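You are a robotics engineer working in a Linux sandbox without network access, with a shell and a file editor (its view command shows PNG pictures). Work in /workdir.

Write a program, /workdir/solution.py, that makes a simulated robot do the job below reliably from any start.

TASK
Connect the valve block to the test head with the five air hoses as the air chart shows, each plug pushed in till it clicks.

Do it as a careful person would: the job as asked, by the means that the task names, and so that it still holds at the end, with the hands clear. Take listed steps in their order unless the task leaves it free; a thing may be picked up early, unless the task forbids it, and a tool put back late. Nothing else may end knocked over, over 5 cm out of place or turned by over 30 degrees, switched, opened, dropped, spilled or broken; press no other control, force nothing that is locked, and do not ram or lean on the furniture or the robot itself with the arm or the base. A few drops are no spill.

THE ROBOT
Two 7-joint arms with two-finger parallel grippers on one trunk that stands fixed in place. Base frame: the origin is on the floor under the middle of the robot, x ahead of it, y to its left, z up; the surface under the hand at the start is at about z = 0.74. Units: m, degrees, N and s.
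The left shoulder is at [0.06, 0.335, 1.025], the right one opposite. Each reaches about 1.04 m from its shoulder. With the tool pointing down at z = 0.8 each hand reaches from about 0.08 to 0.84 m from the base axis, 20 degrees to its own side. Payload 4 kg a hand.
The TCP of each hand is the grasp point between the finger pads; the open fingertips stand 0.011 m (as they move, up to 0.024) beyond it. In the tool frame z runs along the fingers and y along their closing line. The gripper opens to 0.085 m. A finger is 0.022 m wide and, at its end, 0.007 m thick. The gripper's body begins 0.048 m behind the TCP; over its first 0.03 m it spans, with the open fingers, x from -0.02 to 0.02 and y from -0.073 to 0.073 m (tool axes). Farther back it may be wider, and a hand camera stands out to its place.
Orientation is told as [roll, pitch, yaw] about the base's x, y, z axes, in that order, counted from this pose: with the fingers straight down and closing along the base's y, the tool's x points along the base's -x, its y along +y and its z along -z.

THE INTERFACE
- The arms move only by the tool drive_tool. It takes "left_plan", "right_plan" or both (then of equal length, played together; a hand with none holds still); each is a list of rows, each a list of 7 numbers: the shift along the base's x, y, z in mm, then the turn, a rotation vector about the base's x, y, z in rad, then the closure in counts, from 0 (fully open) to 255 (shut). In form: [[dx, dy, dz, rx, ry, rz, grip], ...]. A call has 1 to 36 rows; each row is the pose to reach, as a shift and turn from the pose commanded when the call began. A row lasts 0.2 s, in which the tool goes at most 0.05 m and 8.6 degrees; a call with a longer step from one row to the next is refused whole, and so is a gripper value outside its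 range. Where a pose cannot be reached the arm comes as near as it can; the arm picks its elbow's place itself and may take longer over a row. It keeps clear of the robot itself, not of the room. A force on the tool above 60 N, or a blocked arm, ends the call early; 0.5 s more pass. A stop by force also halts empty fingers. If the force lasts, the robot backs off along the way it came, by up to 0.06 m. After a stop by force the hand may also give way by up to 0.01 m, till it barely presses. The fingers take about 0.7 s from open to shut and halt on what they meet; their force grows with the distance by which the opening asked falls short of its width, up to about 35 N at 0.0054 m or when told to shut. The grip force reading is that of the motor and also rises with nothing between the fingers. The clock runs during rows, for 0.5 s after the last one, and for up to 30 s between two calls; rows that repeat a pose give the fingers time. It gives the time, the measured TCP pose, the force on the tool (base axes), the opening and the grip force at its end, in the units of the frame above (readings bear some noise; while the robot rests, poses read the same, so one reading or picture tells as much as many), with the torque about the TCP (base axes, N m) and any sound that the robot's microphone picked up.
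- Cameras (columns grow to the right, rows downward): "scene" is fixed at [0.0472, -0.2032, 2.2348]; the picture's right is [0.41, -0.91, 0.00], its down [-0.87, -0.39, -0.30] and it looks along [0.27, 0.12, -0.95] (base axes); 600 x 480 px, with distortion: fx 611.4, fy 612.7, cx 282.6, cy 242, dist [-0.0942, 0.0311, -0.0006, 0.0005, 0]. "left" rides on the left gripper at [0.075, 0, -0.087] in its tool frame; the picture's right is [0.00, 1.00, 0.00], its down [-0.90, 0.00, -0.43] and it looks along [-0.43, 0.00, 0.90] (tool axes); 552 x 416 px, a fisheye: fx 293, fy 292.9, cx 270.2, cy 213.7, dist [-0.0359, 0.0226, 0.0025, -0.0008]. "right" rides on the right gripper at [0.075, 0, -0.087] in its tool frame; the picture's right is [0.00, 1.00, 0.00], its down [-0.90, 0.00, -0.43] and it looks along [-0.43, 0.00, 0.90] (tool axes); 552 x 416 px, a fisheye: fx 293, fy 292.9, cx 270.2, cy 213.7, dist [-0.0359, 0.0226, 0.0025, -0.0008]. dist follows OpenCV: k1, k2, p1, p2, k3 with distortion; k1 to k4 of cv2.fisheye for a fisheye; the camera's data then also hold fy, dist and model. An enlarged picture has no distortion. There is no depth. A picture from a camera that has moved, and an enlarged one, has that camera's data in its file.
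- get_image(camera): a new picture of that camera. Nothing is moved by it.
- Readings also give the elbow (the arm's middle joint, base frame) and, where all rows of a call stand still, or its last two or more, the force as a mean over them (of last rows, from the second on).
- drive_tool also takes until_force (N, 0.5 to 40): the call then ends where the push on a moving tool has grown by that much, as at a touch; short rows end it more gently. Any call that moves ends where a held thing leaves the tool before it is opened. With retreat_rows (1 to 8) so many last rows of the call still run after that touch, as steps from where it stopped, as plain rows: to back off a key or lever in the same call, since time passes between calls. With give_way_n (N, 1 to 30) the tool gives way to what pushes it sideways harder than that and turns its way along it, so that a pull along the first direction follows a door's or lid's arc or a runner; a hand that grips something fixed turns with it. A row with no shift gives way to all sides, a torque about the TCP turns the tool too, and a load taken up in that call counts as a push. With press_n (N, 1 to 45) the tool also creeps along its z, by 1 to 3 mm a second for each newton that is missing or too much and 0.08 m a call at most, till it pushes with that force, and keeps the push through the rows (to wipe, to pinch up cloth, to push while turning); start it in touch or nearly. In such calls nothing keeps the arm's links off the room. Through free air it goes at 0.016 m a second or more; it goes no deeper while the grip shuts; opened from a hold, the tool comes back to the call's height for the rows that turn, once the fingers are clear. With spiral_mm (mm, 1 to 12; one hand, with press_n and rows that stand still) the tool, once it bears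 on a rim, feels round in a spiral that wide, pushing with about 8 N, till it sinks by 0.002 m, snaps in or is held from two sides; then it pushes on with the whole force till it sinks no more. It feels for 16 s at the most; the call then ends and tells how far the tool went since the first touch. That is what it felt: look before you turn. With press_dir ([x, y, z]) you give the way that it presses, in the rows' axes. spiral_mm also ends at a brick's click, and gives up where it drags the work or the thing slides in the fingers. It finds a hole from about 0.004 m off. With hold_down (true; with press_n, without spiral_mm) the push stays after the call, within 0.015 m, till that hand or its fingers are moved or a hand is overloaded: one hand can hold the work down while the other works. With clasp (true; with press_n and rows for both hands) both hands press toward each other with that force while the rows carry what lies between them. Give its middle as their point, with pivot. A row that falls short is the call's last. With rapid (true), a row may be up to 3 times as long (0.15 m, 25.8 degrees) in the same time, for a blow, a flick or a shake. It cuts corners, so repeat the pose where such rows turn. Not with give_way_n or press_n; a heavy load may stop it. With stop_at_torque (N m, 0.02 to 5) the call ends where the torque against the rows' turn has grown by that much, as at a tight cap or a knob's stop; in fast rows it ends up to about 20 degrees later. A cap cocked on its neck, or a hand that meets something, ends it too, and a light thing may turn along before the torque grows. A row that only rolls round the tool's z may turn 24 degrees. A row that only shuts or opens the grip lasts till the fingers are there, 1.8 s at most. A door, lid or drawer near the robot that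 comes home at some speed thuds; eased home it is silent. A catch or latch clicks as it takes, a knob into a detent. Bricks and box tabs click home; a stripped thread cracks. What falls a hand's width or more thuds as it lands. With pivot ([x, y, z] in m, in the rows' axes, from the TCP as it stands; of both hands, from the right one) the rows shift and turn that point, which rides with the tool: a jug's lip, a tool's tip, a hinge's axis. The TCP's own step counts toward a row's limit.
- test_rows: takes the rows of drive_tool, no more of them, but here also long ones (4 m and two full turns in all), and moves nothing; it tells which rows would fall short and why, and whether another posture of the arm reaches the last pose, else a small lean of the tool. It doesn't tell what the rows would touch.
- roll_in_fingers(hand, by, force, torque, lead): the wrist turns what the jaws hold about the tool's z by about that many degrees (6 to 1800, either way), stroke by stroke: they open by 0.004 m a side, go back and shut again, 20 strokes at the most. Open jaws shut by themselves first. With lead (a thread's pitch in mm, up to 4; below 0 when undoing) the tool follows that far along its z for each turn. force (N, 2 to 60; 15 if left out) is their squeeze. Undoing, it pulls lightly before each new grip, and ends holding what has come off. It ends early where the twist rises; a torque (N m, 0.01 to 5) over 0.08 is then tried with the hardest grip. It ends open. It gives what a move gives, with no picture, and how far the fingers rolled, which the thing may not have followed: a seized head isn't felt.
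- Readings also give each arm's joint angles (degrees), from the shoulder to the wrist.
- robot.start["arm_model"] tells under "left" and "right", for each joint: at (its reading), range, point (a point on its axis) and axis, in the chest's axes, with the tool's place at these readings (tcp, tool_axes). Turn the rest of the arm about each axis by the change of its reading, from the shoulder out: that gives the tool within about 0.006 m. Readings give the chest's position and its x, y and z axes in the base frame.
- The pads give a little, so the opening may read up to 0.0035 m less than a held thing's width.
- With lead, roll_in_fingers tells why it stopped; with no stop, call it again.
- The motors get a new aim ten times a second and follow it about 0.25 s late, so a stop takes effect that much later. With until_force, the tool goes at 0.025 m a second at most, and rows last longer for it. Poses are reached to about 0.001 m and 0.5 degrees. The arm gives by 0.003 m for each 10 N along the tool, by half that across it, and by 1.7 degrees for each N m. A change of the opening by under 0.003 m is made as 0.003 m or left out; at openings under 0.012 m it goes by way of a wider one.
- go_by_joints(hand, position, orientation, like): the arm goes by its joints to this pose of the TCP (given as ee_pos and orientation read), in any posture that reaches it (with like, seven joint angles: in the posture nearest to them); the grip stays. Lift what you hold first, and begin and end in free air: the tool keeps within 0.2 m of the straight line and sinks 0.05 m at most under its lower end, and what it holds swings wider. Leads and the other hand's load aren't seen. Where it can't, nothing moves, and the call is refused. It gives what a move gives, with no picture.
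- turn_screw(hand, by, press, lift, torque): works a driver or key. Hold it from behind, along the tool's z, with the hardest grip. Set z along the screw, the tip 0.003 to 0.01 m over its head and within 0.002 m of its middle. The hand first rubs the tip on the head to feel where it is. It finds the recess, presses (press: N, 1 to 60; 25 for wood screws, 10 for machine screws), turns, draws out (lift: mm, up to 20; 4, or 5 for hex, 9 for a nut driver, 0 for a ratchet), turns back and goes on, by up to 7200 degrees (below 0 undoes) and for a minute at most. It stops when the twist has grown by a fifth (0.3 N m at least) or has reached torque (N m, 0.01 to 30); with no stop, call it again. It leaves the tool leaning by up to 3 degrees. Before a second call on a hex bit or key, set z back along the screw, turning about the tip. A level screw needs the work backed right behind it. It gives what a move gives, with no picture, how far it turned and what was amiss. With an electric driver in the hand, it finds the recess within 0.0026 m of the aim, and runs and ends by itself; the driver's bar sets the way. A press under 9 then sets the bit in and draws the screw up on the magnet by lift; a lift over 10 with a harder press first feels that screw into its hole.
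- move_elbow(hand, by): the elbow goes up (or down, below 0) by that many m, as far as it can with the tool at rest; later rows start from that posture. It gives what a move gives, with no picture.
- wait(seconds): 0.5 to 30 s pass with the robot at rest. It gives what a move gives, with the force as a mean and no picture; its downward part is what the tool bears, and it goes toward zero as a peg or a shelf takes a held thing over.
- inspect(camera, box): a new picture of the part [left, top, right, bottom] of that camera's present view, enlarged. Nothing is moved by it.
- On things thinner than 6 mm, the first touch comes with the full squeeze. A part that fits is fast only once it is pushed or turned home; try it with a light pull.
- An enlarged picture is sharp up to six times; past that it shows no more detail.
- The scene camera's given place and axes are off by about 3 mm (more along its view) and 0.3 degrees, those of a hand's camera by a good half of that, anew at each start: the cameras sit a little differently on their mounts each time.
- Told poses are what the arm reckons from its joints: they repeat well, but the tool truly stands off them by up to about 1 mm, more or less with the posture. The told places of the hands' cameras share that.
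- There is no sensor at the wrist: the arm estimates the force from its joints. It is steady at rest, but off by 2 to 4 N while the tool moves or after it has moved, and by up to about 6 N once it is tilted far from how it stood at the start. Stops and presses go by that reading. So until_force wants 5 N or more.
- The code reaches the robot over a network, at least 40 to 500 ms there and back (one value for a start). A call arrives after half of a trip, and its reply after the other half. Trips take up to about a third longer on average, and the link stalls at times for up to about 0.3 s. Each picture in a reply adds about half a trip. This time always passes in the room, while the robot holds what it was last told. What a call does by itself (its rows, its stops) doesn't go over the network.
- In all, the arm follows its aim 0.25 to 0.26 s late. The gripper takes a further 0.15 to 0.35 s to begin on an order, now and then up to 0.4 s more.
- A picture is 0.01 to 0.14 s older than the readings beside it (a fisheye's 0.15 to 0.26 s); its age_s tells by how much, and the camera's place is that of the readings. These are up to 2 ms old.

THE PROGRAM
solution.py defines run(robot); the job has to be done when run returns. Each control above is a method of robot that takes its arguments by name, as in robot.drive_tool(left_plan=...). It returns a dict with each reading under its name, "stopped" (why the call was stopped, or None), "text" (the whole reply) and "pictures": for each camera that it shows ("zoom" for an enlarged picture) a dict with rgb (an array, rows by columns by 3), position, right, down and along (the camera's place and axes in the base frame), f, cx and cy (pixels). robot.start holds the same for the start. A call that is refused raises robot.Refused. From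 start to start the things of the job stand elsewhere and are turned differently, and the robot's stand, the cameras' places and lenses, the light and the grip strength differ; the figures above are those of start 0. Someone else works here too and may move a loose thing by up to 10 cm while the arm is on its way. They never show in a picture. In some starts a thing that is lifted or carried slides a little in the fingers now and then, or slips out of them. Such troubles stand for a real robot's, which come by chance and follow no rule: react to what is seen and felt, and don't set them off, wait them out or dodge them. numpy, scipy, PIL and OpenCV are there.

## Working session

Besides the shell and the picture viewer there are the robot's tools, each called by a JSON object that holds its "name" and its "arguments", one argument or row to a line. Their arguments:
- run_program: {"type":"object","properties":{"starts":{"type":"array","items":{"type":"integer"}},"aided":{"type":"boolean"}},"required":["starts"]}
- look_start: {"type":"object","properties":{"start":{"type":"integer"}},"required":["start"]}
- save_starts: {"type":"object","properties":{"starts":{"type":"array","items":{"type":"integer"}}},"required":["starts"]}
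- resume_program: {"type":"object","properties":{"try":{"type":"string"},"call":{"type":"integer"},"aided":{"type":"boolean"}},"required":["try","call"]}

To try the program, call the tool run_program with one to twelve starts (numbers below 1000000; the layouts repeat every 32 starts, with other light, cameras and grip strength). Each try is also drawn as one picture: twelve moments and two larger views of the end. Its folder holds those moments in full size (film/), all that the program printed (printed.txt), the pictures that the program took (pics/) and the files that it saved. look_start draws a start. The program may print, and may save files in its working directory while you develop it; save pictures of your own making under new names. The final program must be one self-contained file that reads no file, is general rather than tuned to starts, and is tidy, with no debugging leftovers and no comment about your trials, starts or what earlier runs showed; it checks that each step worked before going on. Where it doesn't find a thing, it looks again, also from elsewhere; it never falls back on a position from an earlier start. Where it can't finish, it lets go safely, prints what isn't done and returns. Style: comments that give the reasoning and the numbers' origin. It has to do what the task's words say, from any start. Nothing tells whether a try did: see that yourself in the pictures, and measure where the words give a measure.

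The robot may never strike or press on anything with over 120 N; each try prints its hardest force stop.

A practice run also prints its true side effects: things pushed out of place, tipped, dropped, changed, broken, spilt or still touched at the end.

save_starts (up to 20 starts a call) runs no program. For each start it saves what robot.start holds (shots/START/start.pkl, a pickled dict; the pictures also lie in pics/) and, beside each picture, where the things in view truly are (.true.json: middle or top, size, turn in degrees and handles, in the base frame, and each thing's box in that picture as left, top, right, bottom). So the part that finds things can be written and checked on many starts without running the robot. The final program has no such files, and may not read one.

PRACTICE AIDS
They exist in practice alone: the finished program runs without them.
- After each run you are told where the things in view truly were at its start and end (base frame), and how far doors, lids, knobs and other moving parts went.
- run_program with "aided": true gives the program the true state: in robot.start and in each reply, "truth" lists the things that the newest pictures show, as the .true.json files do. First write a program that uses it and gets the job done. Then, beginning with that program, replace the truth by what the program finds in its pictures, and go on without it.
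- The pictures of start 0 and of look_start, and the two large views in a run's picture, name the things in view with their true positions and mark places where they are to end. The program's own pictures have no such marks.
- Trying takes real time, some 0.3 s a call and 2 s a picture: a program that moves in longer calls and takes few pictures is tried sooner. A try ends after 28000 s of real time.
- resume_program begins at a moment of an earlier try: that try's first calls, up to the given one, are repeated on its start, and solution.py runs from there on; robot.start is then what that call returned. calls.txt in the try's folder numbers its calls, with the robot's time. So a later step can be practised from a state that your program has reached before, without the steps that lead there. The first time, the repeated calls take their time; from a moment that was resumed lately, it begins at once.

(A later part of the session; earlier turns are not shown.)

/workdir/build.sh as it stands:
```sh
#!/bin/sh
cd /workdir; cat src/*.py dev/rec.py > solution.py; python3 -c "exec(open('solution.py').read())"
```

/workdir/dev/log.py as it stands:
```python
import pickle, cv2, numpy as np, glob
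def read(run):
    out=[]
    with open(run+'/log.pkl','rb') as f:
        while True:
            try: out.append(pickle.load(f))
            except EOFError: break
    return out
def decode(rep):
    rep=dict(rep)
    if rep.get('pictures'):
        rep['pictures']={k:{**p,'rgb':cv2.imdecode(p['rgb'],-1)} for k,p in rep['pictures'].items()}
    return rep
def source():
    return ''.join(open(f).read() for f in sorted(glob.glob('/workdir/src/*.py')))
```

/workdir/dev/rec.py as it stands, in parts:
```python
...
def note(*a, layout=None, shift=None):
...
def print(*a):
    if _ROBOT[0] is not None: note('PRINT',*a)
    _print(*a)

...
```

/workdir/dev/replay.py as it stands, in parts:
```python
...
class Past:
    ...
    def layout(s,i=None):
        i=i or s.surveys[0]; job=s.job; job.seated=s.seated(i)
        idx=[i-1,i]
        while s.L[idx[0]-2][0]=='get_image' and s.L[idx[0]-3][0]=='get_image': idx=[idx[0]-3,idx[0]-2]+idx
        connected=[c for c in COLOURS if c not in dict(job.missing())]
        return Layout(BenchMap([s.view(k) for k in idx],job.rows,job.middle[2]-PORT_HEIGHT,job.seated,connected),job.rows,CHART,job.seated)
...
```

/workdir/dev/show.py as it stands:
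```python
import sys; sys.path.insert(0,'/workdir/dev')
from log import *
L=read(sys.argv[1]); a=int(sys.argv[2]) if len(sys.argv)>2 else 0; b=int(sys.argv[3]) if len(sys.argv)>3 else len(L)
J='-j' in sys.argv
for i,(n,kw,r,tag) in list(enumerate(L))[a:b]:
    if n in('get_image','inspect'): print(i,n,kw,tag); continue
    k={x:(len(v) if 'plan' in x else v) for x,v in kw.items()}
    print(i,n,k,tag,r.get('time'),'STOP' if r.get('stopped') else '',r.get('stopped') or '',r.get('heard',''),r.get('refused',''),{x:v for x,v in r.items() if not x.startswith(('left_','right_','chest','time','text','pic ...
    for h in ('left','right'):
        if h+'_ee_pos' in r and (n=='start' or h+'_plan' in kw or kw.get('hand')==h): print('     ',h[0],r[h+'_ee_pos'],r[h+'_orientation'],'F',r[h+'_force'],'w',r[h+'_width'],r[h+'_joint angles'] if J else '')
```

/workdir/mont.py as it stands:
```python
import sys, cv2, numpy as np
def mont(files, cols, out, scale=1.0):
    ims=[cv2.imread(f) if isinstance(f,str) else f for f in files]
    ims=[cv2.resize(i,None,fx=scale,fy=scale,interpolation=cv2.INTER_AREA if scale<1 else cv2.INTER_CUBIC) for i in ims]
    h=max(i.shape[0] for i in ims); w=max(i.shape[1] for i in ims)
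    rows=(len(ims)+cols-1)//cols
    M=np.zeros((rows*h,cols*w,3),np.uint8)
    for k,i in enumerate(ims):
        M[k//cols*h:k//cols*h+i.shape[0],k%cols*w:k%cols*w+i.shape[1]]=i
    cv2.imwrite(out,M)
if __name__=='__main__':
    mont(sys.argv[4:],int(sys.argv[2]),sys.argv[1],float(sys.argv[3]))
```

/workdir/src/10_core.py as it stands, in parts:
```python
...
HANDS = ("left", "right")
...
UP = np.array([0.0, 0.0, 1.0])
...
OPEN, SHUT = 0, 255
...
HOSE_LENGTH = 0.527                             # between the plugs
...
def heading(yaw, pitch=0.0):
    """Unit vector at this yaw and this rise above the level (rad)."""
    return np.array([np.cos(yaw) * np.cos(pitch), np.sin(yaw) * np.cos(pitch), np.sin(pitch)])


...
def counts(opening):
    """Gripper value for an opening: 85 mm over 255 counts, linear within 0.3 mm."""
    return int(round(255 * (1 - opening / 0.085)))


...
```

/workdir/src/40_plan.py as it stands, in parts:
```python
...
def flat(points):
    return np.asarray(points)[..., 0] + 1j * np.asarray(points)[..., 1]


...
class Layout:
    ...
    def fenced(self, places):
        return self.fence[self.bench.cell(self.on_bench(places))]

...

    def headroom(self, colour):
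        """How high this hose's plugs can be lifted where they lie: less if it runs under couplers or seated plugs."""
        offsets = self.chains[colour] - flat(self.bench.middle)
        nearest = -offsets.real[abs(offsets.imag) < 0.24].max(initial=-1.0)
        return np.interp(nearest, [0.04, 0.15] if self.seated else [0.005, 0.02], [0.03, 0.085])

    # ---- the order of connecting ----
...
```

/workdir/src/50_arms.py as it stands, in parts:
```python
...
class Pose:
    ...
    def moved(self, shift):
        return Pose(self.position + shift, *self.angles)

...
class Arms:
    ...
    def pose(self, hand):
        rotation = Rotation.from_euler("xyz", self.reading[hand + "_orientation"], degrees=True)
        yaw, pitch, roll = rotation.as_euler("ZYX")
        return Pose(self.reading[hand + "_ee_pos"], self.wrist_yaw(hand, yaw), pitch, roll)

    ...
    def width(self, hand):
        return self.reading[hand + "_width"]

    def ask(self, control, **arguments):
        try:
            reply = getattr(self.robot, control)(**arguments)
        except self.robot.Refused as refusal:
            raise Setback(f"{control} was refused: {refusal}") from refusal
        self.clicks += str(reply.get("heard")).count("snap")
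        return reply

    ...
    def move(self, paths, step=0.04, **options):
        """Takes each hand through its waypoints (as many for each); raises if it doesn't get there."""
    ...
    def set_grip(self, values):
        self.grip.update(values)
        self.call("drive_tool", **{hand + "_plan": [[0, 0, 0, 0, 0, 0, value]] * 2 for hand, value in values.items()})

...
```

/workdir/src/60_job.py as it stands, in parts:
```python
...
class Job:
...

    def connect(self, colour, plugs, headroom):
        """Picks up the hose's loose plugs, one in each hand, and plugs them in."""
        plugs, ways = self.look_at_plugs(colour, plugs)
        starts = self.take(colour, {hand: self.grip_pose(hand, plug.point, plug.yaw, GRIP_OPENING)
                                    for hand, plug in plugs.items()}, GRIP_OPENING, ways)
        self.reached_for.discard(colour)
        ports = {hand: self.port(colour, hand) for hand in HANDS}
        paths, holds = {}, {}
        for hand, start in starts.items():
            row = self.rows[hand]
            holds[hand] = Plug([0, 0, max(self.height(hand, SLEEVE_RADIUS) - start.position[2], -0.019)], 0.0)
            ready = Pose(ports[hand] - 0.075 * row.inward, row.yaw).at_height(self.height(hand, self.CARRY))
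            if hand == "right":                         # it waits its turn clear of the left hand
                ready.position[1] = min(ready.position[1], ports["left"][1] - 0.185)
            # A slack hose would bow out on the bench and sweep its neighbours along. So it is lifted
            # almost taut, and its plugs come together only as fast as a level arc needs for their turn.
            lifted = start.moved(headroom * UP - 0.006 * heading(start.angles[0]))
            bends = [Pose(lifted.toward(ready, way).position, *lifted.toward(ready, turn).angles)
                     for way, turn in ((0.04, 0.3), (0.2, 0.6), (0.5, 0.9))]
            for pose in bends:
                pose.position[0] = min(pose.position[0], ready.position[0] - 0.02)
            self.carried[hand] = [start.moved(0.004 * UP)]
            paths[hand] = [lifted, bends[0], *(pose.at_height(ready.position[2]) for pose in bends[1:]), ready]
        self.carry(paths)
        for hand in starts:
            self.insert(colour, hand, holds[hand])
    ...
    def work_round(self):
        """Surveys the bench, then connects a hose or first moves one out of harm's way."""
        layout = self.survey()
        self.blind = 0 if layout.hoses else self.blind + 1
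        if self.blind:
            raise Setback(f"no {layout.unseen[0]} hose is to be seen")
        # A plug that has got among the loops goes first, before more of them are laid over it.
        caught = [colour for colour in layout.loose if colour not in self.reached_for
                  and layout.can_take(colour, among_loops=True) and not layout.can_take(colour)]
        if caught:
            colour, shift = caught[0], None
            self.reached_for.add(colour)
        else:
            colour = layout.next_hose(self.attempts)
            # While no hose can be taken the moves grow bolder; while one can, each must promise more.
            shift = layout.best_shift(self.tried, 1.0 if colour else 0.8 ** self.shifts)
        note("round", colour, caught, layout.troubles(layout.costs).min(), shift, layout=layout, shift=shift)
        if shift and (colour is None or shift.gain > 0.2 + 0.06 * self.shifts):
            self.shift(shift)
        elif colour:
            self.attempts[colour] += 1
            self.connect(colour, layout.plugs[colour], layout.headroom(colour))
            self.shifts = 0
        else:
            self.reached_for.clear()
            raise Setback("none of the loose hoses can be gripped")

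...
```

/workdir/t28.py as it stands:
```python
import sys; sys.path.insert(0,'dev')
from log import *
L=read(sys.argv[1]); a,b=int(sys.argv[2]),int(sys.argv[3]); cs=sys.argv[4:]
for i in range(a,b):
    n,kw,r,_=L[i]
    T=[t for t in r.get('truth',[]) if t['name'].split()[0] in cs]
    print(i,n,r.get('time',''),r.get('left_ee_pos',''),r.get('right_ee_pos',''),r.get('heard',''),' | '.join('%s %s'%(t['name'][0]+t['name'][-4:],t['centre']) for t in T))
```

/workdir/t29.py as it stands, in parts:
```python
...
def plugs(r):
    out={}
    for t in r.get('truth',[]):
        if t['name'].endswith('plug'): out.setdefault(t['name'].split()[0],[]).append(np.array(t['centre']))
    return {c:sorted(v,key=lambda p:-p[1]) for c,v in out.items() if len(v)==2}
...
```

```bash
cd /workdir && python dev/show.py runs/036_start100 139 147 -j | cut -c1-260; python dev/show.py runs/036_start100 172 173 -j | cut -c1-260;  python dev/show.py runs/036_start100 186 187 -j | cut -c1-260; python dev/show.py runs/036_start100 200 201 -j | cut -c1-260; python t28.py runs/036_start100 141 146 red | cut -c1-220; python mont.py view/m.png 2 0.9 runs/036_start100/map_135.png runs/036_start100/map_165.png runs/036_start100/map_179.png runs/036_start100/map_193.png
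```

```text
139 drive_tool {'left_plan': 9, 'right_plan': 9}  329.1     {"left joints allow a turn about the tool's z of": [170.0, -310.0], "right joints allow a turn about the tool's z of": [340.0, -150.0]}
      l [0.4032, 0.1635, 0.7902] [0.0, -0.2, 88.2] F [-0.1, -0.9, -0.2] w 0.0235 [8.5, 36.3, -24.3, 117.4, 27.8, 31.9, 39.2]
      r [0.3889, -0.3868, 0.7905] [0.0, 0.0, -91.7] F [0.0, 0.3, -1.3] w 0.0235 [-37.2, 36.4, -37.7, 126.0, 44.1, 31.4, 54.2]
140 drive_tool {'left_plan': 7, 'until_force': 10}  331.2     {"left joints allow a turn about the tool's z of": [170.0, -310.0]}
      l [0.4031, 0.1641, 0.7649] [0.0, 0.3, 88.2] F [0.9, -0.9, -0.6] w 0.0235 [9.9, 39.4, -21.7, 118.5, 30.0, 27.3, 37.6]
141 drive_tool {'right_plan': 7, 'until_force': 10}  333.4     {"right joints allow a turn about the tool's z of": [340.0, -150.0]}
      r [0.3882, -0.3859, 0.7651] [0.0, 0.0, -92.1] F [-1.1, 0.2, 0.0] w 0.0235 [-33.3, 39.2, -32.3, 127.0, 48.6, 26.8, 49.6]
142 drive_tool {'left_plan': 2, 'right_plan': 2}  335.0     {"left joints allow a turn about the tool's z of": [170.0, -310.0], "right joints allow a turn about the tool's z of": [340.0, -150.0]}
      l [0.4032, 0.1641, 0.7651] [0.0, 0.3, 88.2] F [0.9, -0.8, -0.5] w 0.016 [9.9, 39.3, -21.7, 118.5, 30.0, 27.3, 37.6]
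      r [0.3883, -0.386, 0.7653] [0.0, 0.0, -92.1] F [-1.0, -0.2, 0.3] w 0.0155 [-33.3, 39.1, -32.3, 127.0, 48.6, 26.8, 49.6]
143 drive_tool {'left_plan': 25, 'right_plan': 25, 'until_force': 8}  338.4 STOP stopped in row 4 (right hand): the force on the tool changed by as much as was asked; the commanded pose now lies on the row's line, as far along as the tool got   {"left joints a
      l [0.4031, 0.1573, 0.823] [-0.1, 0.6, 88.0] F [-0.3, -3.9, -0.2] w 0.016 [5.9, 32.7, -28.2, 115.7, 24.4, 36.9, 42.0]
      r [0.3889, -0.3788, 0.8215] [0.1, 0.3, -91.9] F [0.9, 3.7, -2.1] w 0.0155 [-41.2, 33.2, -44.3, 124.6, 39.1, 36.8, 57.1]
144 drive_tool {'left_plan': 4, 'right_plan': 4, 'until_force': 12}  341.5     {"left joints allow a turn about the tool's z of": [170.0, -310.0], "right joints allow a turn about the tool's z of": [340.0, -150.0]}
      l [0.403, 0.1654, 0.7685] [-0.2, 0.2, 88.4] F [-0.1, -4.4, -0.7] w 0.016 [9.8, 38.8, -21.9, 118.6, 30.0, 27.7, 37.5]
      r [0.388, -0.3884, 0.7692] [-0.4, -0.1, -91.9] F [-0.1, 4.0, -0.3] w 0.0155 [-35.0, 39.2, -34.4, 126.4, 48.3, 28.8, 50.5]
145 drive_tool {'left_plan': 2, 'right_plan': 2}  343.1     {"left joints allow a turn about the tool's z of": [170.0, -310.0], "right joints allow a turn about the tool's z of": [340.0, -150.0]}
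      l [0.4033, 0.1663, 0.7684] [-0.2, 0.2, 88.4] F [0.6, -0.5, -0.2] w 0.0245 [9.6, 38.8, -21.9, 118.7, 30.0, 27.6, 37.6]
      r [0.388, -0.3892, 0.7698] [-0.4, -0.1, -92.4] F [0.3, -0.9, -1.8] w 0.0248 [-35.1, 39.1, -34.4, 126.4, 48.1, 28.8, 50.3]
146 drive_tool {'left_plan': 5, 'right_plan': 5}  344.9     {"left joints allow a turn about the tool's z of": [180.0, -310.0], "right joints allow a turn about the tool's z of": [360.0, -160.0]}
      l [0.403, 0.1663, 0.8906] [-0.2, 0.2, 88.4] F [0.5, -1.0, 0.2] w 0.0245 [0.4, 25.1, -33.4, 111.8, 18.2, 48.1, 48.0]
      r [0.3882, -0.3887, 0.8903] [-0.2, -0.2, -92.4] F [0.6, -0.3, -2.4] w 0.0245 [-50.2, 25.6, -53.1, 119.0, 27.7, 48.6, 68.3]
172 drive_tool {'left_plan': 2, 'right_plan': 2}  393.4     {"left joints allow a turn about the tool's z of": [170.0, -310.0], "right joints allow a turn about the tool's z of": [340.0, -150.0]}
      l [0.4039, 0.1624, 0.7655] [0.0, 0.3, 87.5] F [0.2, -0.6, -0.5] w 0.016 [9.3, 39.7, -23.0, 118.2, 31.4, 28.0, 36.8]
      r [0.3911, -0.3878, 0.7651] [-0.2, 0.1, -90.7] F [-1.6, -1.1, -0.2] w 0.0155 [-35.6, 40.5, -35.6, 126.1, 51.0, 29.1, 49.1]
186 drive_tool {'left_plan': 2, 'right_plan': 2}  421.8     {"left joints allow a turn about the tool's z of": [170.0, -310.0], "right joints allow a turn about the tool's z of": [340.0, -150.0]}
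      l [0.4043, 0.1618, 0.7649] [-0.1, 0.1, 87.4] F [-0.1, -0.4, -0.1] w 0.016 [8.2, 40.2, -24.8, 118.0, 34.2, 28.7, 34.1]
      r [0.3904, -0.3874, 0.7648] [-0.1, 0.1, -91.2] F [-0.4, -0.9, -1.5] w 0.0155 [-36.4, 40.8, -36.6, 126.3, 52.2, 29.4, 47.4]
200 drive_tool {'left_plan': 2, 'right_plan': 2}  450.9     {"left joints allow a turn about the tool's z of": [170.0, -310.0], "right joints allow a turn about the tool's z of": [340.0, -150.0]}
      l [0.405, 0.1619, 0.7661] [-0.1, 0.2, 87.2] F [0.7, -1.3, -0.8] w 0.016 [7.6, 40.2, -25.7, 117.8, 34.6, 29.2, 34.1]
      r [0.3904, -0.3877, 0.7649] [-0.1, 0.0, -90.9] F [0.7, 0.4, -1.0] w 0.016 [-37.1, 41.2, -37.7, 126.4, 53.4, 30.1, 46.5]
141 drive_tool 333.4 [0.4033, 0.164, 0.7651] [0.3882, -0.3859, 0.7651]  rhose [0.396, -0.111, 0.744] | rplug [0.403, 0.174, 0.748] | rplug [0.388, -0.396, 0.748]
142 drive_tool 335.0 [0.4032, 0.1641, 0.7651] [0.3883, -0.386, 0.7653]  rhose [0.396, -0.111, 0.744] | rplug [0.403, 0.173, 0.748] | rplug [0.388, -0.396, 0.748]
143 drive_tool 338.4 [0.4031, 0.1573, 0.823] [0.3889, -0.3788, 0.8215]  rhose [0.396, -0.112, 0.771] | rplug [0.404, 0.167, 0.806] | rplug [0.389, -0.389, 0.804]
144 drive_tool 341.5 [0.403, 0.1654, 0.7685] [0.388, -0.3884, 0.7692]  rhose [0.396, -0.112, 0.746] | rplug [0.403, 0.175, 0.752] | rplug [0.388, -0.399, 0.752]
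145 drive_tool 343.1 [0.4033, 0.1663, 0.7684] [0.388, -0.3892, 0.7698]  rhose [0.398, -0.113, 0.744] | rplug [0.405, 0.172, 0.748] | rplug [0.392, -0.398, 0.748]
```

View /workdir/view/m.png

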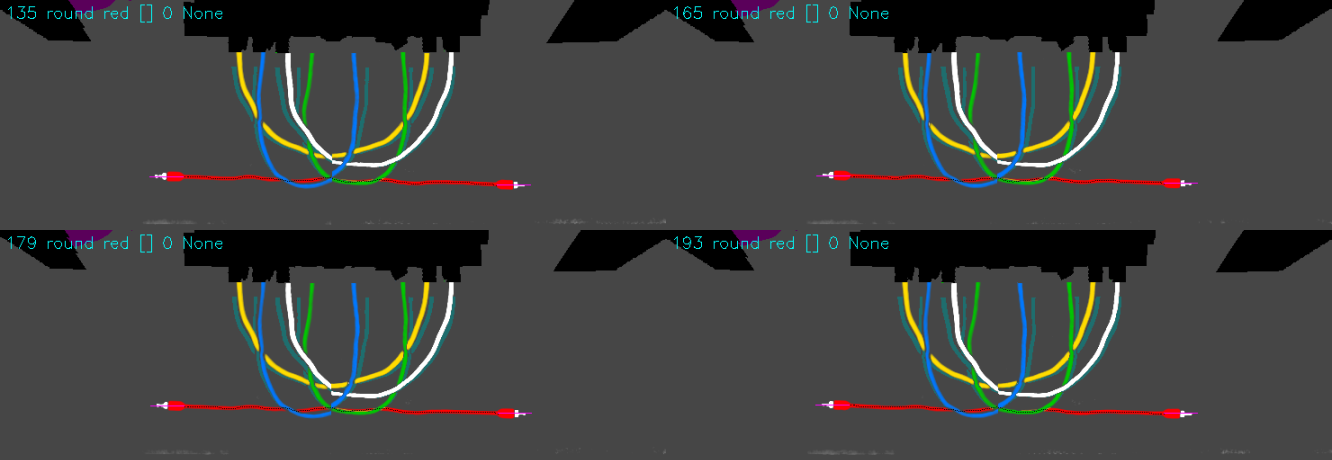

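```bash
cd /workdir && cat t28.py; python t28.py runs/036_start100 142 143 blue green white yellow| sed 's/| .plug[^|]*//g' | cut -c1-250;  python t28.py runs/036_start100 172 173 red blue green | sed 's/| .plug[^|]*//g' | cut -c1-250; python t28.py runs/036_start100 186 187 red blue green | sed 's/| .plug[^|]*//g' | cut -c1-250; python dev/show.py runs/036_start100 173 174 | cut -c1-120;  python dev/show.py runs/036_start100 187 188 | cut -c1-120; cat dev/resume.py; cat dev/exp_carry.py
```

```text
import sys; sys.path.insert(0,'dev')
from log import *
L=read(sys.argv[1]); a,b=int(sys.argv[2]),int(sys.argv[3]); cs=sys.argv[4:]
for i in range(a,b):
    n,kw,r,_=L[i]
    T=[t for t in r.get('truth',[]) if t['name'].split()[0] in cs]
    print(i,n,r.get('time',''),r.get('left_ee_pos',''),r.get('right_ee_pos',''),r.get('heard',''),' | '.join('%s %s'%(t['name'][0]+t['name'][-4:],t['centre']) for t in T))
142 drive_tool 335.0 [0.4032, 0.1641, 0.7651] [0.3883, -0.386, 0.7653]  bhose [0.478, -0.061, 0.77] | ghose [0.478, -0.136, 0.767] | yhose [0.497, -0.1, 0.765] | whose [0.489, -0.152, 0.773] 
172 drive_tool 393.4 [0.4039, 0.1624, 0.7655] [0.3911, -0.3878, 0.7651]  bhose [0.478, -0.064, 0.77] | rhose [0.397, -0.113, 0.744] | ghose [0.479, -0.136, 0.767] 
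186 drive_tool 421.8 [0.4043, 0.1618, 0.7649] [0.3904, -0.3874, 0.7648]  bhose [0.477, -0.064, 0.773] | rhose [0.397, -0.113, 0.744] | ghose [0.478, -0.136, 0.768] 
173 drive_tool {'left_plan': 25, 'right_plan': 25, 'until_force': 8}  396.5 STOP stopped in row 4 (right hand): the forc
      l [0.4036, 0.1582, 0.8158] [0.0, 0.3, 87.6] F [-0.7, -0.5, -0.9] w 0.016 
      r [0.3912, -0.3837, 0.8147] [-0.2, 0.1, -90.8] F [-0.8, 0.1, -2.3] w 0.0155 
187 drive_tool {'left_plan': 25, 'right_plan': 25, 'until_force': 8}  425.4 STOP stopped in row 4 (right hand): the forc
      l [0.4033, 0.1559, 0.826] [-0.1, 0.1, 87.4] F [0.1, -1.6, -1.4] w 0.016 
      r [0.3902, -0.38, 0.8254] [-0.1, 0.2, -91.1] F [-1.0, 0.0, -0.3] w 0.0155 
# usage: python dev/resume.py RUN:CALL ... ; builds solution.py that takes up the job state of those runs
exec(open('/workdir/dev/replay.py').read())
import subprocess
S={}
for a in sys.argv[1:]:
    if ':' not in a: continue
    d,i=a.split(':'); P=Past('runs/'+d); j=P.job; i=int(i)
    t=[l[2]['time'] for l in P.L[:i+1] if 'time' in l[2]][-1]
    S[a]=dict(pos=P.L[i][2]['left_ee_pos'],t=t,mount={h:j.arms.mount[h].tolist() for h in HANDS},bal={h:j.arms.balance[h].tolist() for h in HANDS},
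      off={h:j.arms.offset[h].tolist() for h in HANDS},rows={h:(w.middle.tolist(),float(w.yaw)) for h,w in j.rows.items()},seated=sorted(P.seated(i)))
subprocess.run('./build.sh',shell=True)
extra=''.join(open(a).read() for a in sys.argv[1:] if ':' not in a)
open('solution.py','a').write('''
_S=%r
_init=Job.__init__
def __init__(self,robot):
    robot.start=dict(robot.start); robot.start['pictures']={h:robot.get_image(camera=h)['pictures'][h] for h in HANDS}
    _init(self,robot)
    s=min(_S.values(),key=lambda s:abs(s['t']-robot.start['time'])+1000*np.abs(np.subtract(s['pos'],robot.start['left_ee_pos'])).sum())
    a=self.arms
    for h in HANDS: a.mount[h],a.balance[h],a.offset[h]=np.array(s['mount'][h]),np.array(s['bal'][h]),np.array(s['off'][h])
    self.rows={h:Row(np.array(m),y) for h,(m,y) in s['rows'].items()}; self.rows['left'].boxes=VALVE_BLOCK; self.rows['right'].boxes=TEST_HEAD
    self.middle=np.mean([r.middle for r in self.rows.values()],0); self.floor={h:r.middle[2]-PORT_HEIGHT for h,r in self.rows.items()}
    self.chart=%r; self.seated=set(map(tuple,s['seated']))
    _pk.dump((a.mount,a.balance,{h:(w.middle,w.yaw) for h,w in self.rows.items()}),open('setup.pkl','wb'))
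Job.__init__=__init__
Job.MAX_ROUNDS=14
'''%(S,CHART)+extra)
print({k:v['seated'] for k,v in S.items()})

def carry_paths(self,starts,ports):
    paths={}
    for hand,start in starts.items():
        row=self.rows[hand]
        ready = Pose(ports[hand] - 0.075 * row.inward, row.yaw).at_height(self.height(hand, self.CARRY))
        if hand == "right": ready.position[1] = min(ready.position[1], ports["left"][1] - 0.185)
        lifted = start.moved(0.085 * UP - 0.006 * heading(start.angles[0]))
        paths[hand]=[start,lifted]+[Pose(lifted.toward(ready, way).position, *lifted.toward(ready, turn).angles) for way,turn in SCHEDULE]+[ready]
    return paths
SCHEDULE=((0.04,0.3),(0.2,0.6),(0.5,0.9))
def do(self):
    a=self.arms; a.grip={h:SHUT for h in HANDS}
    starts={h:a.pose(h) for h in HANDS}; ports={h:self.port(COL,h) for h in HANDS}
    P=carry_paths(self,starts,ports)
    for k in range(len(P['left'])-1):
        for s in (0.5,1):
            a.move({h:[P[h][k].toward(P[h][k+1],s)] for h in HANDS},step=0.02)
            r=a.ask('get_image',camera='right')
            T={t['name']:t for t in r['truth']}
            note(k,s,a.pose('left').position.round(3).tolist(),a.reading['left_force'],a.reading['right_force'],[(n[:3],T[n]['centre']) for n in ('red air hose','blue air hose') if n in T])
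Job.do=do
COL='blue'
```

```bash
cd /workdir && cat > dev/exp_lift.py <<'EOF'

def do(self):
    a=self.arms; a.grip={h:SHUT for h in HANDS}
    starts={h:a.pose(h) for h in HANDS}
    for k,(up,sl) in enumerate([(0.017,0.0012),(0.034,0.0024),(0.051,0.0036),(0.068,0.0048),(0.068,0.009),(0.085,0.012),(0.085,0.02)]):
        a.move({h:[s.moved(up*UP-sl*heading(s.angles[0]))] for h,s in starts.items()},step=0.02)
        r=a.ask('get_image',camera='left'); cv2.imwrite('l%d.png'%k,r['pictures']['left']['rgb'][...,::-1])
        T={t['name']:t for t in r['truth']}
        note(k,up,sl,a.pose('left').position.round(4).tolist(),a.pose('right').position.round(4).tolist(),a.reading['left_force'],a.reading['right_force'],[(n[:3],T[n]['centre'][2]) for n in T if 'air hose' in n])
Job.do=do
EOF
python dev/resume.py 036_start100:142 dev/exp_lift.py
```

```text
{'036_start100:142': [('left', 1), ('left', 2), ('left', 3), ('left', 4), ('right', 0), ('right', 2), ('right', 3), ('right', 4)]}
```

{"name": "resume_program", "arguments": {
  "try": "runs/036_start100",
  "call": 142,
  "aided": true
}}

```text
start 100: the program ran to its end; ended at 347 s after 16 calls; force stops 0; side effects: ah red a is still touched; ah red b is still touched; picture: runs/037_start100/film.png
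truly, at the start (base frame, m): blue air hose middle [0.372, 0.007, 0.744]; blue hose plug middle [0.375, 0.291, 0.748], turned -179.0 degrees; blue hose plug middle [0.329, -0.272, 0.748], turned -20.0 degrees; red air hose middle [0.396, -0.111, 0.744]; red hose plug middle [0.403, 0.174, 0.748], turned 178.0 degrees; red hose plug middle [0.388, -0.396, 0.748], turned -2.0 degrees; green air hose middle [0.559, -0.012, 0.744]; green hose plug middle [0.546, 0.272, 0.748], turned -177.0 degrees; green hose plug middle [0.572, -0.297, 0.748], turned 3.0 degrees; yellow air hose middle [0.621, -0.151, 0.744]; yellow hose plug middle [0.608, 0.134, 0.748], turned -177.0 degrees; yellow hose plug middle [0.634, -0.435, 0.748], turned 3.0 degrees; white air hose middle [0.455, 0.019, 0.744]; white hose plug middle [0.473, 0.304, 0.748], turned 176.0 degrees; white hose plug middle [0.437, -0.265, 0.748], turned -4.0 degrees; air chart middle [0.823, 0.208, 0.873], turned -72.0 degrees
truly, at the end (base frame, m): blue air hose middle [0.477, -0.064, 0.777]; blue hose plug middle [0.62, 0.03, 0.792], turned 90.0 degrees; blue hose plug middle [0.62, -0.158, 0.792], turned 90.0 degrees; red air hose middle [0.395, -0.112, 0.784]; red hose plug middle [0.403, 0.154, 0.833], turned 178.0 degrees; red hose plug middle [0.388, -0.376, 0.833], turned -2.0 degrees; green air hose middle [0.478, -0.136, 0.769]; green hose plug middle [0.62, -0.042, 0.792], turned 90.0 degrees; green hose plug middle [0.62, -0.23, 0.792], turned 90.0 degrees; yellow air hose middle [0.497, -0.1, 0.765]; yellow hose plug middle [0.62, 0.066, 0.792], turned 90.0 degrees; yellow hose plug middle [0.62, -0.266, 0.792], turned 90.0 degrees; white air hose middle [0.488, -0.153, 0.775]; white hose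 plug middle [0.62, -0.006, 0.792], turned 90.0 degrees; white hose plug middle [0.62, -0.302, 0.792], turned 90.0 degrees; air chart middle [0.823, 0.208, 0.873], turned -72.0 degrees
Not done: the red hose's left plug, the red hose's right plug
cpu 0.4
```

```bash
cd /workdir && ./build.sh; cut -c1-250 runs/037_start100/notes.txt; ls runs/037_start100/film; python mont.py view/m.png 2 1.0 runs/037_start100/l2.png runs/037_start100/l3.png runs/037_start100/l5.png runs/037_start100/l6.png
```

```text
[4] 0 0.017 0.0012 [0.404, 0.1631, 0.782] [0.3884, -0.3849, 0.7819] [0.7, -0.7, -1.4] [-0.6, -0.1, -2.5] [('blu', 0.77), ('red', 0.75), ('gre', 0.767), ('yel', 0.765), ('whi', 0.773)]
[6] 1 0.034 0.0024 [0.4025, 0.161, 0.7994] [0.3881, -0.3833, 0.7995] [0.1, -2.1, 0.7] [-0.2, -1.1, -3.4] [('blu', 0.772), ('red', 0.76), ('gre', 0.767), ('yel', 0.765), ('whi', 0.773)]
[8] 2 0.051 0.0036 [0.4026, 0.1604, 0.8159] [0.3887, -0.3829, 0.8156] [-0.4, -1.7, -1.2] [1.3, -1.2, -2.9] [('blu', 0.779), ('red', 0.775), ('gre', 0.773), ('yel', 0.765), ('whi', 0.778)]
[10] 3 0.068 0.0048 [0.4031, 0.1598, 0.8328] [0.3891, -0.3814, 0.8332] [0.2, -1.1, -0.6] [-0.8, 0.5, -2.3] [('blu', 0.786), ('red', 0.789), ('gre', 0.78), ('yel', 0.765), ('whi', 0.783)]
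[12] 4 0.068 0.009 [0.4027, 0.1546, 0.8334] [0.3884, -0.3772, 0.8334] [0.6, -0.8, -0.7] [-0.1, 0.1, -3.0] [('blu', 0.78), ('red', 0.781), ('gre', 0.773), ('yel', 0.765), ('whi', 0.778)]
[14] 5 0.085 0.012 [0.402, 0.1522, 0.8504] [0.3886, -0.3747, 0.8502] [1.2, -1.7, -1.5] [0.4, -0.1, -3.9] [('blu', 0.784), ('red', 0.794), ('gre', 0.774), ('yel', 0.765), ('whi', 0.778)]
[16] 6 0.085 0.02 [0.4023, 0.1444, 0.8492] [0.3888, -0.3665, 0.8502] [0.0, -0.1, -0.7] [1.2, -1.4, -3.8] [('blu', 0.777), ('red', 0.784), ('gre', 0.769), ('yel', 0.765), ('whi', 0.775)]
[16] PRINT Not done: the red hose's left plug, the red hose's right plug
[16] PRINT cpu 0.4
00_0s.png
01_16s.png
02_39s.png
03_62s.png
04_84s.png
05_120s.png
06_134s.png
07_167s.png
08_203s.png
09_256s.png
10_307s.png
11_347s.png
```

View /workdir/view/m.png

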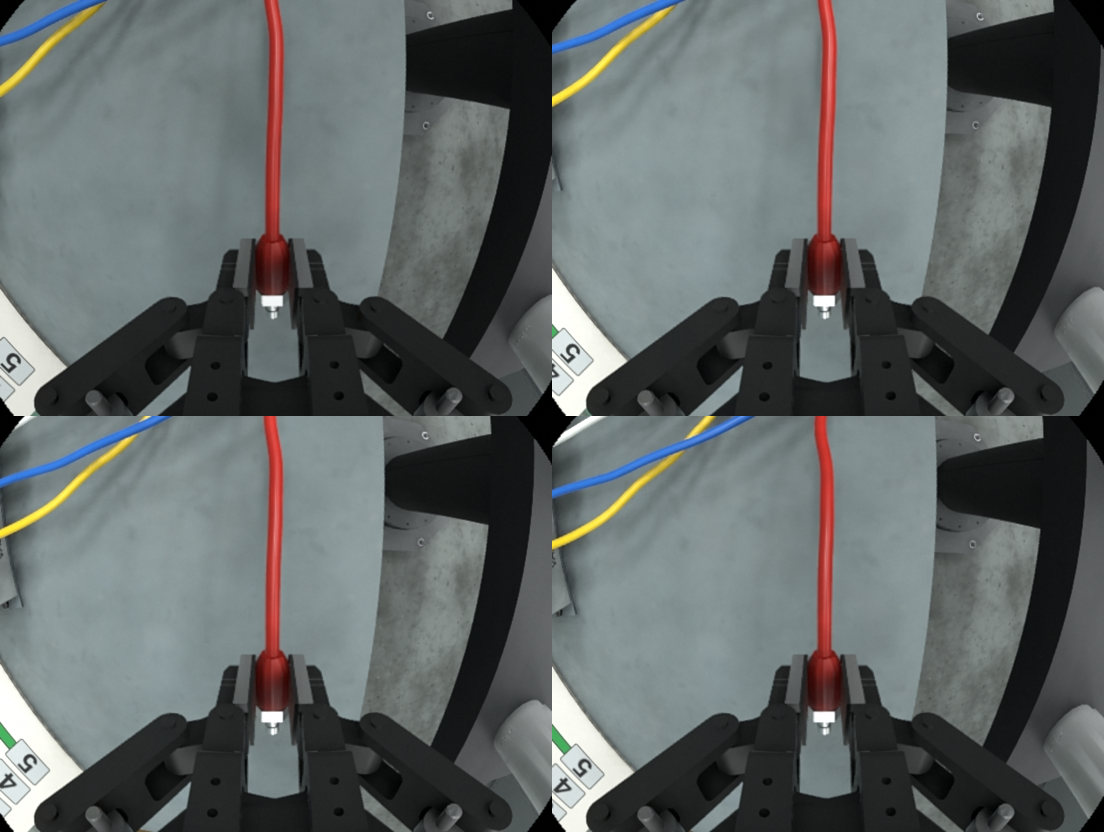

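```bash
cd /workdir && cat > dev/exp_lift.py <<'EOF'

def do(self):
    a=self.arms; a.grip={h:SHUT for h in HANDS}
    starts={h:a.pose(h) for h in HANDS}
    def trial(tag,f,sl):
        try:
            a.move({h:[s.moved(0.085*UP-sl*heading(s.angles[0]))] for h,s in starts.items()},step=0.02,until_force=f); e='ok'
        except Setback as x: e=str(x)[:40]
        note(tag,f,sl,e,a.pose('left').position.round(4).tolist(),a.pose('right').position.round(4).tolist(),a.reading['left_force'],a.reading['right_force'])
        a.move({h:[s.moved(0.002*UP-0.001*heading(s.angles[0]))] for h,s in starts.items()},step=0.02)
    for f,sl in ((8,0.006),(8,0.006),(6,0.006),(8,0.012),(6,0.012),(5,0.012),(5,0.02)): trial('held',f,sl)
    a.set_grip({h:counts(0.024) for h in HANDS})
    for f in (8,6,5,4): trial('free',f,0.006)
Job.do=do
EOF
python dev/resume.py 036_start100:142 dev/exp_lift.py
```

```text
{'036_start100:142': [('left', 1), ('left', 2), ('left', 3), ('left', 4), ('right', 0), ('right', 2), ('right', 3), ('right', 4)]}
```

{"name": "resume_program", "arguments": {
  "try": "runs/036_start100",
  "call": 142,
  "aided": true
}}

```text
start 100: the program crashed; ended at 339 s after 4 calls; force stops 0; side effects: ah red a is still touched; ah red b is still touched; picture: runs/038_start100/film.png
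truly, at the start (base frame, m): blue air hose middle [0.372, 0.007, 0.744]; blue hose plug middle [0.375, 0.291, 0.748], turned -179.0 degrees; blue hose plug middle [0.329, -0.272, 0.748], turned -20.0 degrees; red air hose middle [0.396, -0.111, 0.744]; red hose plug middle [0.403, 0.174, 0.748], turned 178.0 degrees; red hose plug middle [0.388, -0.396, 0.748], turned -2.0 degrees; green air hose middle [0.559, -0.012, 0.744]; green hose plug middle [0.546, 0.272, 0.748], turned -177.0 degrees; green hose plug middle [0.572, -0.297, 0.748], turned 3.0 degrees; yellow air hose middle [0.621, -0.151, 0.744]; yellow hose plug middle [0.608, 0.134, 0.748], turned -177.0 degrees; yellow hose plug middle [0.634, -0.435, 0.748], turned 3.0 degrees; white air hose middle [0.455, 0.019, 0.744]; white hose plug middle [0.473, 0.304, 0.748], turned 176.0 degrees; white hose plug middle [0.437, -0.265, 0.748], turned -4.0 degrees; air chart middle [0.823, 0.208, 0.873], turned -72.0 degrees
truly, at the end (base frame, m): blue air hose middle [0.478, -0.061, 0.77]; blue hose plug middle [0.62, 0.03, 0.792], turned 90.0 degrees; blue hose plug middle [0.62, -0.158, 0.792], turned 90.0 degrees; red air hose middle [0.396, -0.111, 0.744]; red hose plug middle [0.403, 0.174, 0.748], turned 178.0 degrees; red hose plug middle [0.387, -0.395, 0.75], turned -2.0 degrees; green air hose middle [0.479, -0.136, 0.767]; green hose plug middle [0.62, -0.042, 0.792], turned 90.0 degrees; green hose plug middle [0.62, -0.23, 0.792], turned 90.0 degrees; yellow air hose middle [0.497, -0.1, 0.765]; yellow hose plug middle [0.62, 0.066, 0.792], turned 90.0 degrees; yellow hose plug middle [0.62, -0.266, 0.792], turned 90.0 degrees; white air hose middle [0.489, -0.152, 0.773]; white hose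 plug middle [0.62, -0.006, 0.792], turned 90.0 degrees; white hose plug middle [0.62, -0.302, 0.792], turned 90.0 degrees; air chart middle [0.823, 0.208, 0.873], turned -72.0 degrees
Traceback (most recent call last):
  File "solution.py", line 1897, in run
    _run(Recorder(robot))
    ~~~~^^^^^^^^^^^^^^^^^
  File "solution.py", line 1861, in run
    job.do()
    ~~~~~~^^
  File "solution.py", line 1956, in do
    for f,sl in ((8,0.006),(8,0.006),(6,0.006),(8,0.012),(6,0.012),(5,0.012),(5,0.02)): trial('held',f,sl)
                                                                                        ~~~~~^^^^^^^^^^^^^
  File "solution.py", line 1955, in trial
    a.move({h:[s.moved(0.002*UP-0.001*heading(s.angles[0]))] for h,s in starts.items()},step=0.02)
    ~~~~~~^^^^^^^^^^^^^^^^^^^^^^^^^^^^^^^^^^^^^^^^^^^^^^^^^^^^^^^^^^^^^^^^^^^^^^^^^^^^^^^^^^^^^^^^
  File "solution.py", line 1313, in move
    raise Setback(f"the {hand} hand fell short of {goal.position.round(3)}")
<run_path>.Setback: the left hand fell short of [0.403 0.163 0.767]
```

```bash
cd /workdir && ./build.sh; cut -c1-250 runs/038_start100/notes.txt
```

```text
[3] held 8 0.006 stopped in row 3 (left hand): the held t [0.4033, 0.1616, 0.7991] [0.3885, -0.3839, 0.7991] [-0.4, -0.5, 0.3] [0.8, 0.4, -3.0]
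```

```bash
cd /workdir && cat > dev/exp_lift.py <<'EOF'

def do(self):
    a=self.arms; a.grip={h:SHUT for h in HANDS}
    starts={h:a.pose(h) for h in HANDS}
    def trial(tag,f,sl):
        if tag=='held': a.set_grip({h:SHUT for h in HANDS})
        w=[a.width(h) for h in HANDS]
        try:
            a.move({h:[s.moved(0.085*UP-sl*heading(s.angles[0]))] for h,s in starts.items()},step=0.02,until_force=f); e='ok'
        except Setback as x: e=str(x)[:44]
        note(tag,f,sl,e,w,a.pose('left').position.round(4).tolist(),a.pose('right').position.round(4).tolist(),a.reading['left_force'],a.reading['right_force'])
        a.grip.update({h:counts(0.03) for h in HANDS if a.width(h)<0.012})
        a.move({h:[s.moved(0.003*UP)] for h,s in starts.items()},step=0.02)
        a.set_grip({h:counts(0.024) for h in HANDS})
        a.move({h:[s] for h,s in starts.items()},step=0.02)
    for f in (8,6,5,4): trial('free',f,0.006) if a.set_grip({h:counts(0.024) for h in HANDS}) is None else 0
    for f,sl in ((8,0.006),(8,0.006),(8,0.006),(6,0.006),(8,0.012),(6,0.012),(5,0.012),(5,0.012),(5,0.02),(5,0.006)): trial('held',f,sl)
Job.do=do
EOF
python dev/resume.py 036_start100:142 dev/exp_lift.py
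```

```text
{'036_start100:142': [('left', 1), ('left', 2), ('left', 3), ('left', 4), ('right', 0), ('right', 2), ('right', 3), ('right', 4)]}
```

{"name": "resume_program", "arguments": {
  "try": "runs/036_start100",
  "call": 142,
  "aided": true
}}

```text
start 100: the program ran to its end; ended at 468 s after 72 calls; force stops 0; side effects: none; picture: runs/039_start100/film.png
truly, at the start (base frame, m): blue air hose middle [0.372, 0.007, 0.744]; blue hose plug middle [0.375, 0.291, 0.748], turned -179.0 degrees; blue hose plug middle [0.329, -0.272, 0.748], turned -20.0 degrees; red air hose middle [0.396, -0.111, 0.744]; red hose plug middle [0.403, 0.174, 0.748], turned 178.0 degrees; red hose plug middle [0.388, -0.396, 0.748], turned -2.0 degrees; green air hose middle [0.559, -0.012, 0.744]; green hose plug middle [0.546, 0.272, 0.748], turned -177.0 degrees; green hose plug middle [0.572, -0.297, 0.748], turned 3.0 degrees; yellow air hose middle [0.621, -0.151, 0.744]; yellow hose plug middle [0.608, 0.134, 0.748], turned -177.0 degrees; yellow hose plug middle [0.634, -0.435, 0.748], turned 3.0 degrees; white air hose middle [0.455, 0.019, 0.744]; white hose plug middle [0.473, 0.304, 0.748], turned 176.0 degrees; white hose plug middle [0.437, -0.265, 0.748], turned -4.0 degrees; air chart middle [0.823, 0.208, 0.873], turned -72.0 degrees
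truly, at the end (base frame, m): blue air hose middle [0.478, -0.065, 0.769]; blue hose plug middle [0.62, 0.03, 0.792], turned 90.0 degrees; blue hose plug middle [0.62, -0.158, 0.792], turned 90.0 degrees; red air hose middle [0.394, -0.11, 0.744]; red hose plug middle [0.404, 0.175, 0.748], turned 177.0 degrees; red hose plug middle [0.388, -0.395, 0.748], turned -2.0 degrees; green air hose middle [0.479, -0.136, 0.766]; green hose plug middle [0.62, -0.042, 0.792], turned 90.0 degrees; green hose plug middle [0.62, -0.23, 0.792], turned 90.0 degrees; yellow air hose middle [0.497, -0.1, 0.765]; yellow hose plug middle [0.62, 0.066, 0.792], turned 90.0 degrees; yellow hose plug middle [0.62, -0.266, 0.792], turned 90.0 degrees; white air hose middle [0.489, -0.153, 0.772]; white hose plug middle [0.62, -0.006, 0.792], turned 90.0 degrees; white hose plug middle [0.62, -0.302, 0.792], turned 90.0 degrees; air chart middle [0.823, 0.208, 0.873], turned -72.0 degrees
Not done: the red hose's left plug, the red hose's right plug
cpu 0.3
```

```bash
cd /workdir && ./build.sh; cut -c1-250 runs/039_start100/notes.txt
```

```text
[4] free 8 0.006 ok [0.0245, 0.0245] [0.4026, 0.1578, 0.8504] [0.3894, -0.3802, 0.8504] [0.9, -0.5, 0.1] [-0.2, -0.8, -4.4]
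[9] free 6 0.006 ok [0.0245, 0.0245] [0.4026, 0.1574, 0.8499] [0.3883, -0.3795, 0.8499] [-0.2, -0.8, -0.6] [0.3, 0.4, -3.7]
[14] free 5 0.006 ok [0.0245, 0.0245] [0.4028, 0.1585, 0.8501] [0.3886, -0.3804, 0.8503] [0.2, 0.6, -0.2] [0.4, 0.5, -2.7]
[19] free 4 0.006 stopped in row 1 (right hand): the force on  [0.0245, 0.0245] [0.4031, 0.164, 0.7698] [0.3879, -0.3861, 0.7694] [-0.5, -1.6, -0.6] [-0.7, -0.5, -0.3]
[24] held 8 0.006 stopped in row 5 (right hand): the force on  [0.0155, 0.016] [0.4029, 0.1563, 0.8277] [0.3882, -0.3767, 0.8271] [0.2, -4.7, -2.5] [0.7, 2.7, -2.8]
[29] held 8 0.006 stopped in row 4 (right hand): the force on  [0.016, 0.016] [0.4036, 0.1574, 0.8247] [0.3888, -0.3787, 0.8228] [-0.5, -4.6, -0.6] [1.0, 4.8, -3.4]
[34] held 8 0.006 stopped in row 4 (right hand): the force on  [0.0155, 0.016] [0.4032, 0.158, 0.8202] [0.3886, -0.3795, 0.8193] [-1.3, -3.1, -1.1] [1.1, 3.5, -4.2]
[39] held 6 0.006 stopped in row 4 (right hand): the force on  [0.016, 0.016] [0.4025, 0.16, 0.814] [0.3887, -0.3809, 0.8148] [-0.3, -3.4, -1.5] [1.7, 2.3, -1.7]
[44] held 8 0.012 stopped in row 5 (right hand): the force on  [0.016, 0.0155] [0.4035, 0.1502, 0.8376] [0.3887, -0.3745, 0.8374] [0.6, -1.4, 0.0] [-0.1, 0.1, -3.1]
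[49] held 6 0.012 stopped in row 4 (right hand): the force on  [0.0155, 0.016] [0.403, 0.1539, 0.8246] [0.3884, -0.3766, 0.8252] [-0.6, -3.5, -2.0] [0.5, 3.5, -2.7]
[54] held 5 0.012 stopped in row 2 (left hand): the held thing [0.016, 0.016] [0.403, 0.1595, 0.7973] [0.3882, -0.3817, 0.7976] [-0.1, -0.6, -1.1] [-1.4, -0.8, -2.4]
[59] held 5 0.012 stopped in row 5 (left hand): the force on t [0.016, 0.0155] [0.4029, 0.1538, 0.8293] [0.3885, -0.3767, 0.8299] [-0.1, -0.1, -0.3] [-0.1, -0.5, -3.0]
[64] held 5 0.02 stopped in row 2 (right hand): the force on  [0.0155, 0.016] [0.4027, 0.1581, 0.7897] [0.3882, -0.3804, 0.7895] [-0.3, 0.0, -0.8] [0.5, -2.5, -1.8]
[69] held 5 0.006 ok [0.016, 0.016] [0.4021, 0.1572, 0.8499] [0.3884, -0.38, 0.8504] [-0.4, -1.4, -0.3] [0.8, 1.1, -4.0]
[72] PRINT Not done: the red hose's left plug, the red hose's right plug
[72] PRINT cpu 0.3
```

```bash
cd /workdir && python - <<'EOF'
def sub(p,a,b):
    s=open(p).read(); assert s.count(a)==1,(p,a,s.count(a)); open(p,'w').write(s.replace(a,b))
sub('src/40_plan.py','''    def headroom(self, colour):
        """How high this hose's plugs can be lifted where they lie: less if it runs under couplers or seated plugs."""
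        offsets = self.chains[colour] - flat(self.bench.middle)
        nearest = -offsets.real[abs(offsets.imag) < 0.24].max(initial=-1.0)
        return np.interp(nearest, [0.04, 0.15] if self.seated else [0.005, 0.02], [0.03, 0.085])
''','''    def lift(self, colour):
        """How far this hose's plugs go up where they lie, and how far each goes in to give it slack.

        A slack hose would bow out on the bench and sweep its neighbours along, so it is lifted high
        and almost taut; but less high under couplers or seated plugs.
        """
        offsets = self.chains[colour] - flat(self.bench.middle)
        nearest = -offsets.real[abs(offsets.imag) < 0.24].max(initial=-1.0)
        height = np.interp(nearest, [0.04, 0.15] if self.seated else [0.005, 0.02], [0.03, 0.085])
        # Connected hoses that lie across it hold its middle down: each half then needs an S-bend's length.
        return height, max(0.006, 0.6 * height ** 2 / (0.4 * HOSE_LENGTH) * self.fenced(self.chains[colour]).any())
''')
sub('src/60_job.py','def connect(self, colour, plugs, headroom):','def connect(self, colour, plugs, height, slack):')
sub('src/60_job.py','''            # A slack hose would bow out on the bench and sweep its neighbours along. So it is lifted
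            # almost taut, and its plugs come together only as fast as a level arc needs for their turn.
            lifted = start.moved(headroom * UP - 0.006 * heading(start.angles[0]))
''','''            # To keep the hose off the bench, its plugs come together only as fast as a level arc needs.
            lifted = start.moved(height * UP - slack * heading(start.angles[0]))
''')
sub('src/60_job.py','layout.headroom(colour))','*layout.lift(colour))')
s=open('dev/exp_lift.py').read()
import re
s=re.sub(r"    for f in \(8,6,5,4\).*\n","",s)
s=re.sub(r"for f,sl in \(.*\): trial","for f,sl in ((8,0.0205),(8,0.0205),(8,0.0205),(7,0.0205),(8,0.006),(7,0.0205)): trial",s)
open('dev/exp_lift.py','w').write(s)
print(0.6*0.085**2/(0.4*0.527))
EOF
python dev/resume.py 036_start100:142 dev/exp_lift.py
```

```text
0.02056451612903226
{'036_start100:142': [('left', 1), ('left', 2), ('left', 3), ('left', 4), ('right', 0), ('right', 2), ('right', 3), ('right', 4)]}
```

{"name": "resume_program", "arguments": {
  "try": "runs/036_start100",
  "call": 142,
  "aided": true
}}

```text
start 100: the program ran to its end; ended at 398 s after 32 calls; force stops 0; side effects: none; picture: runs/040_start100/film.png
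truly, at the start (base frame, m): blue air hose middle [0.372, 0.007, 0.744]; blue hose plug middle [0.375, 0.291, 0.748], turned -179.0 degrees; blue hose plug middle [0.329, -0.272, 0.748], turned -20.0 degrees; red air hose middle [0.396, -0.111, 0.744]; red hose plug middle [0.403, 0.174, 0.748], turned 178.0 degrees; red hose plug middle [0.388, -0.396, 0.748], turned -2.0 degrees; green air hose middle [0.559, -0.012, 0.744]; green hose plug middle [0.546, 0.272, 0.748], turned -177.0 degrees; green hose plug middle [0.572, -0.297, 0.748], turned 3.0 degrees; yellow air hose middle [0.621, -0.151, 0.744]; yellow hose plug middle [0.608, 0.134, 0.748], turned -177.0 degrees; yellow hose plug middle [0.634, -0.435, 0.748], turned 3.0 degrees; white air hose middle [0.455, 0.019, 0.744]; white hose plug middle [0.473, 0.304, 0.748], turned 176.0 degrees; white hose plug middle [0.437, -0.265, 0.748], turned -4.0 degrees; air chart middle [0.823, 0.208, 0.873], turned -72.0 degrees
truly, at the end (base frame, m): blue air hose middle [0.478, -0.064, 0.77]; blue hose plug middle [0.62, 0.03, 0.792], turned 90.0 degrees; blue hose plug middle [0.62, -0.158, 0.792], turned 90.0 degrees; red air hose middle [0.395, -0.111, 0.744]; red hose plug middle [0.403, 0.173, 0.748], turned 175.0 degrees; red hose plug middle [0.388, -0.396, 0.748], turned -4.0 degrees; green air hose middle [0.479, -0.135, 0.767]; green hose plug middle [0.62, -0.042, 0.792], turned 90.0 degrees; green hose plug middle [0.62, -0.23, 0.792], turned 90.0 degrees; yellow air hose middle [0.497, -0.1, 0.765]; yellow hose plug middle [0.62, 0.066, 0.792], turned 90.0 degrees; yellow hose plug middle [0.62, -0.266, 0.792], turned 90.0 degrees; white air hose middle [0.489, -0.152, 0.772]; white hose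 plug middle [0.62, -0.006, 0.792], turned 90.0 degrees; white hose plug middle [0.62, -0.302, 0.792], turned 90.0 degrees; air chart middle [0.823, 0.208, 0.873], turned -72.0 degrees
Not done: the red hose's left plug, the red hose's right plug
cpu 0.2
```

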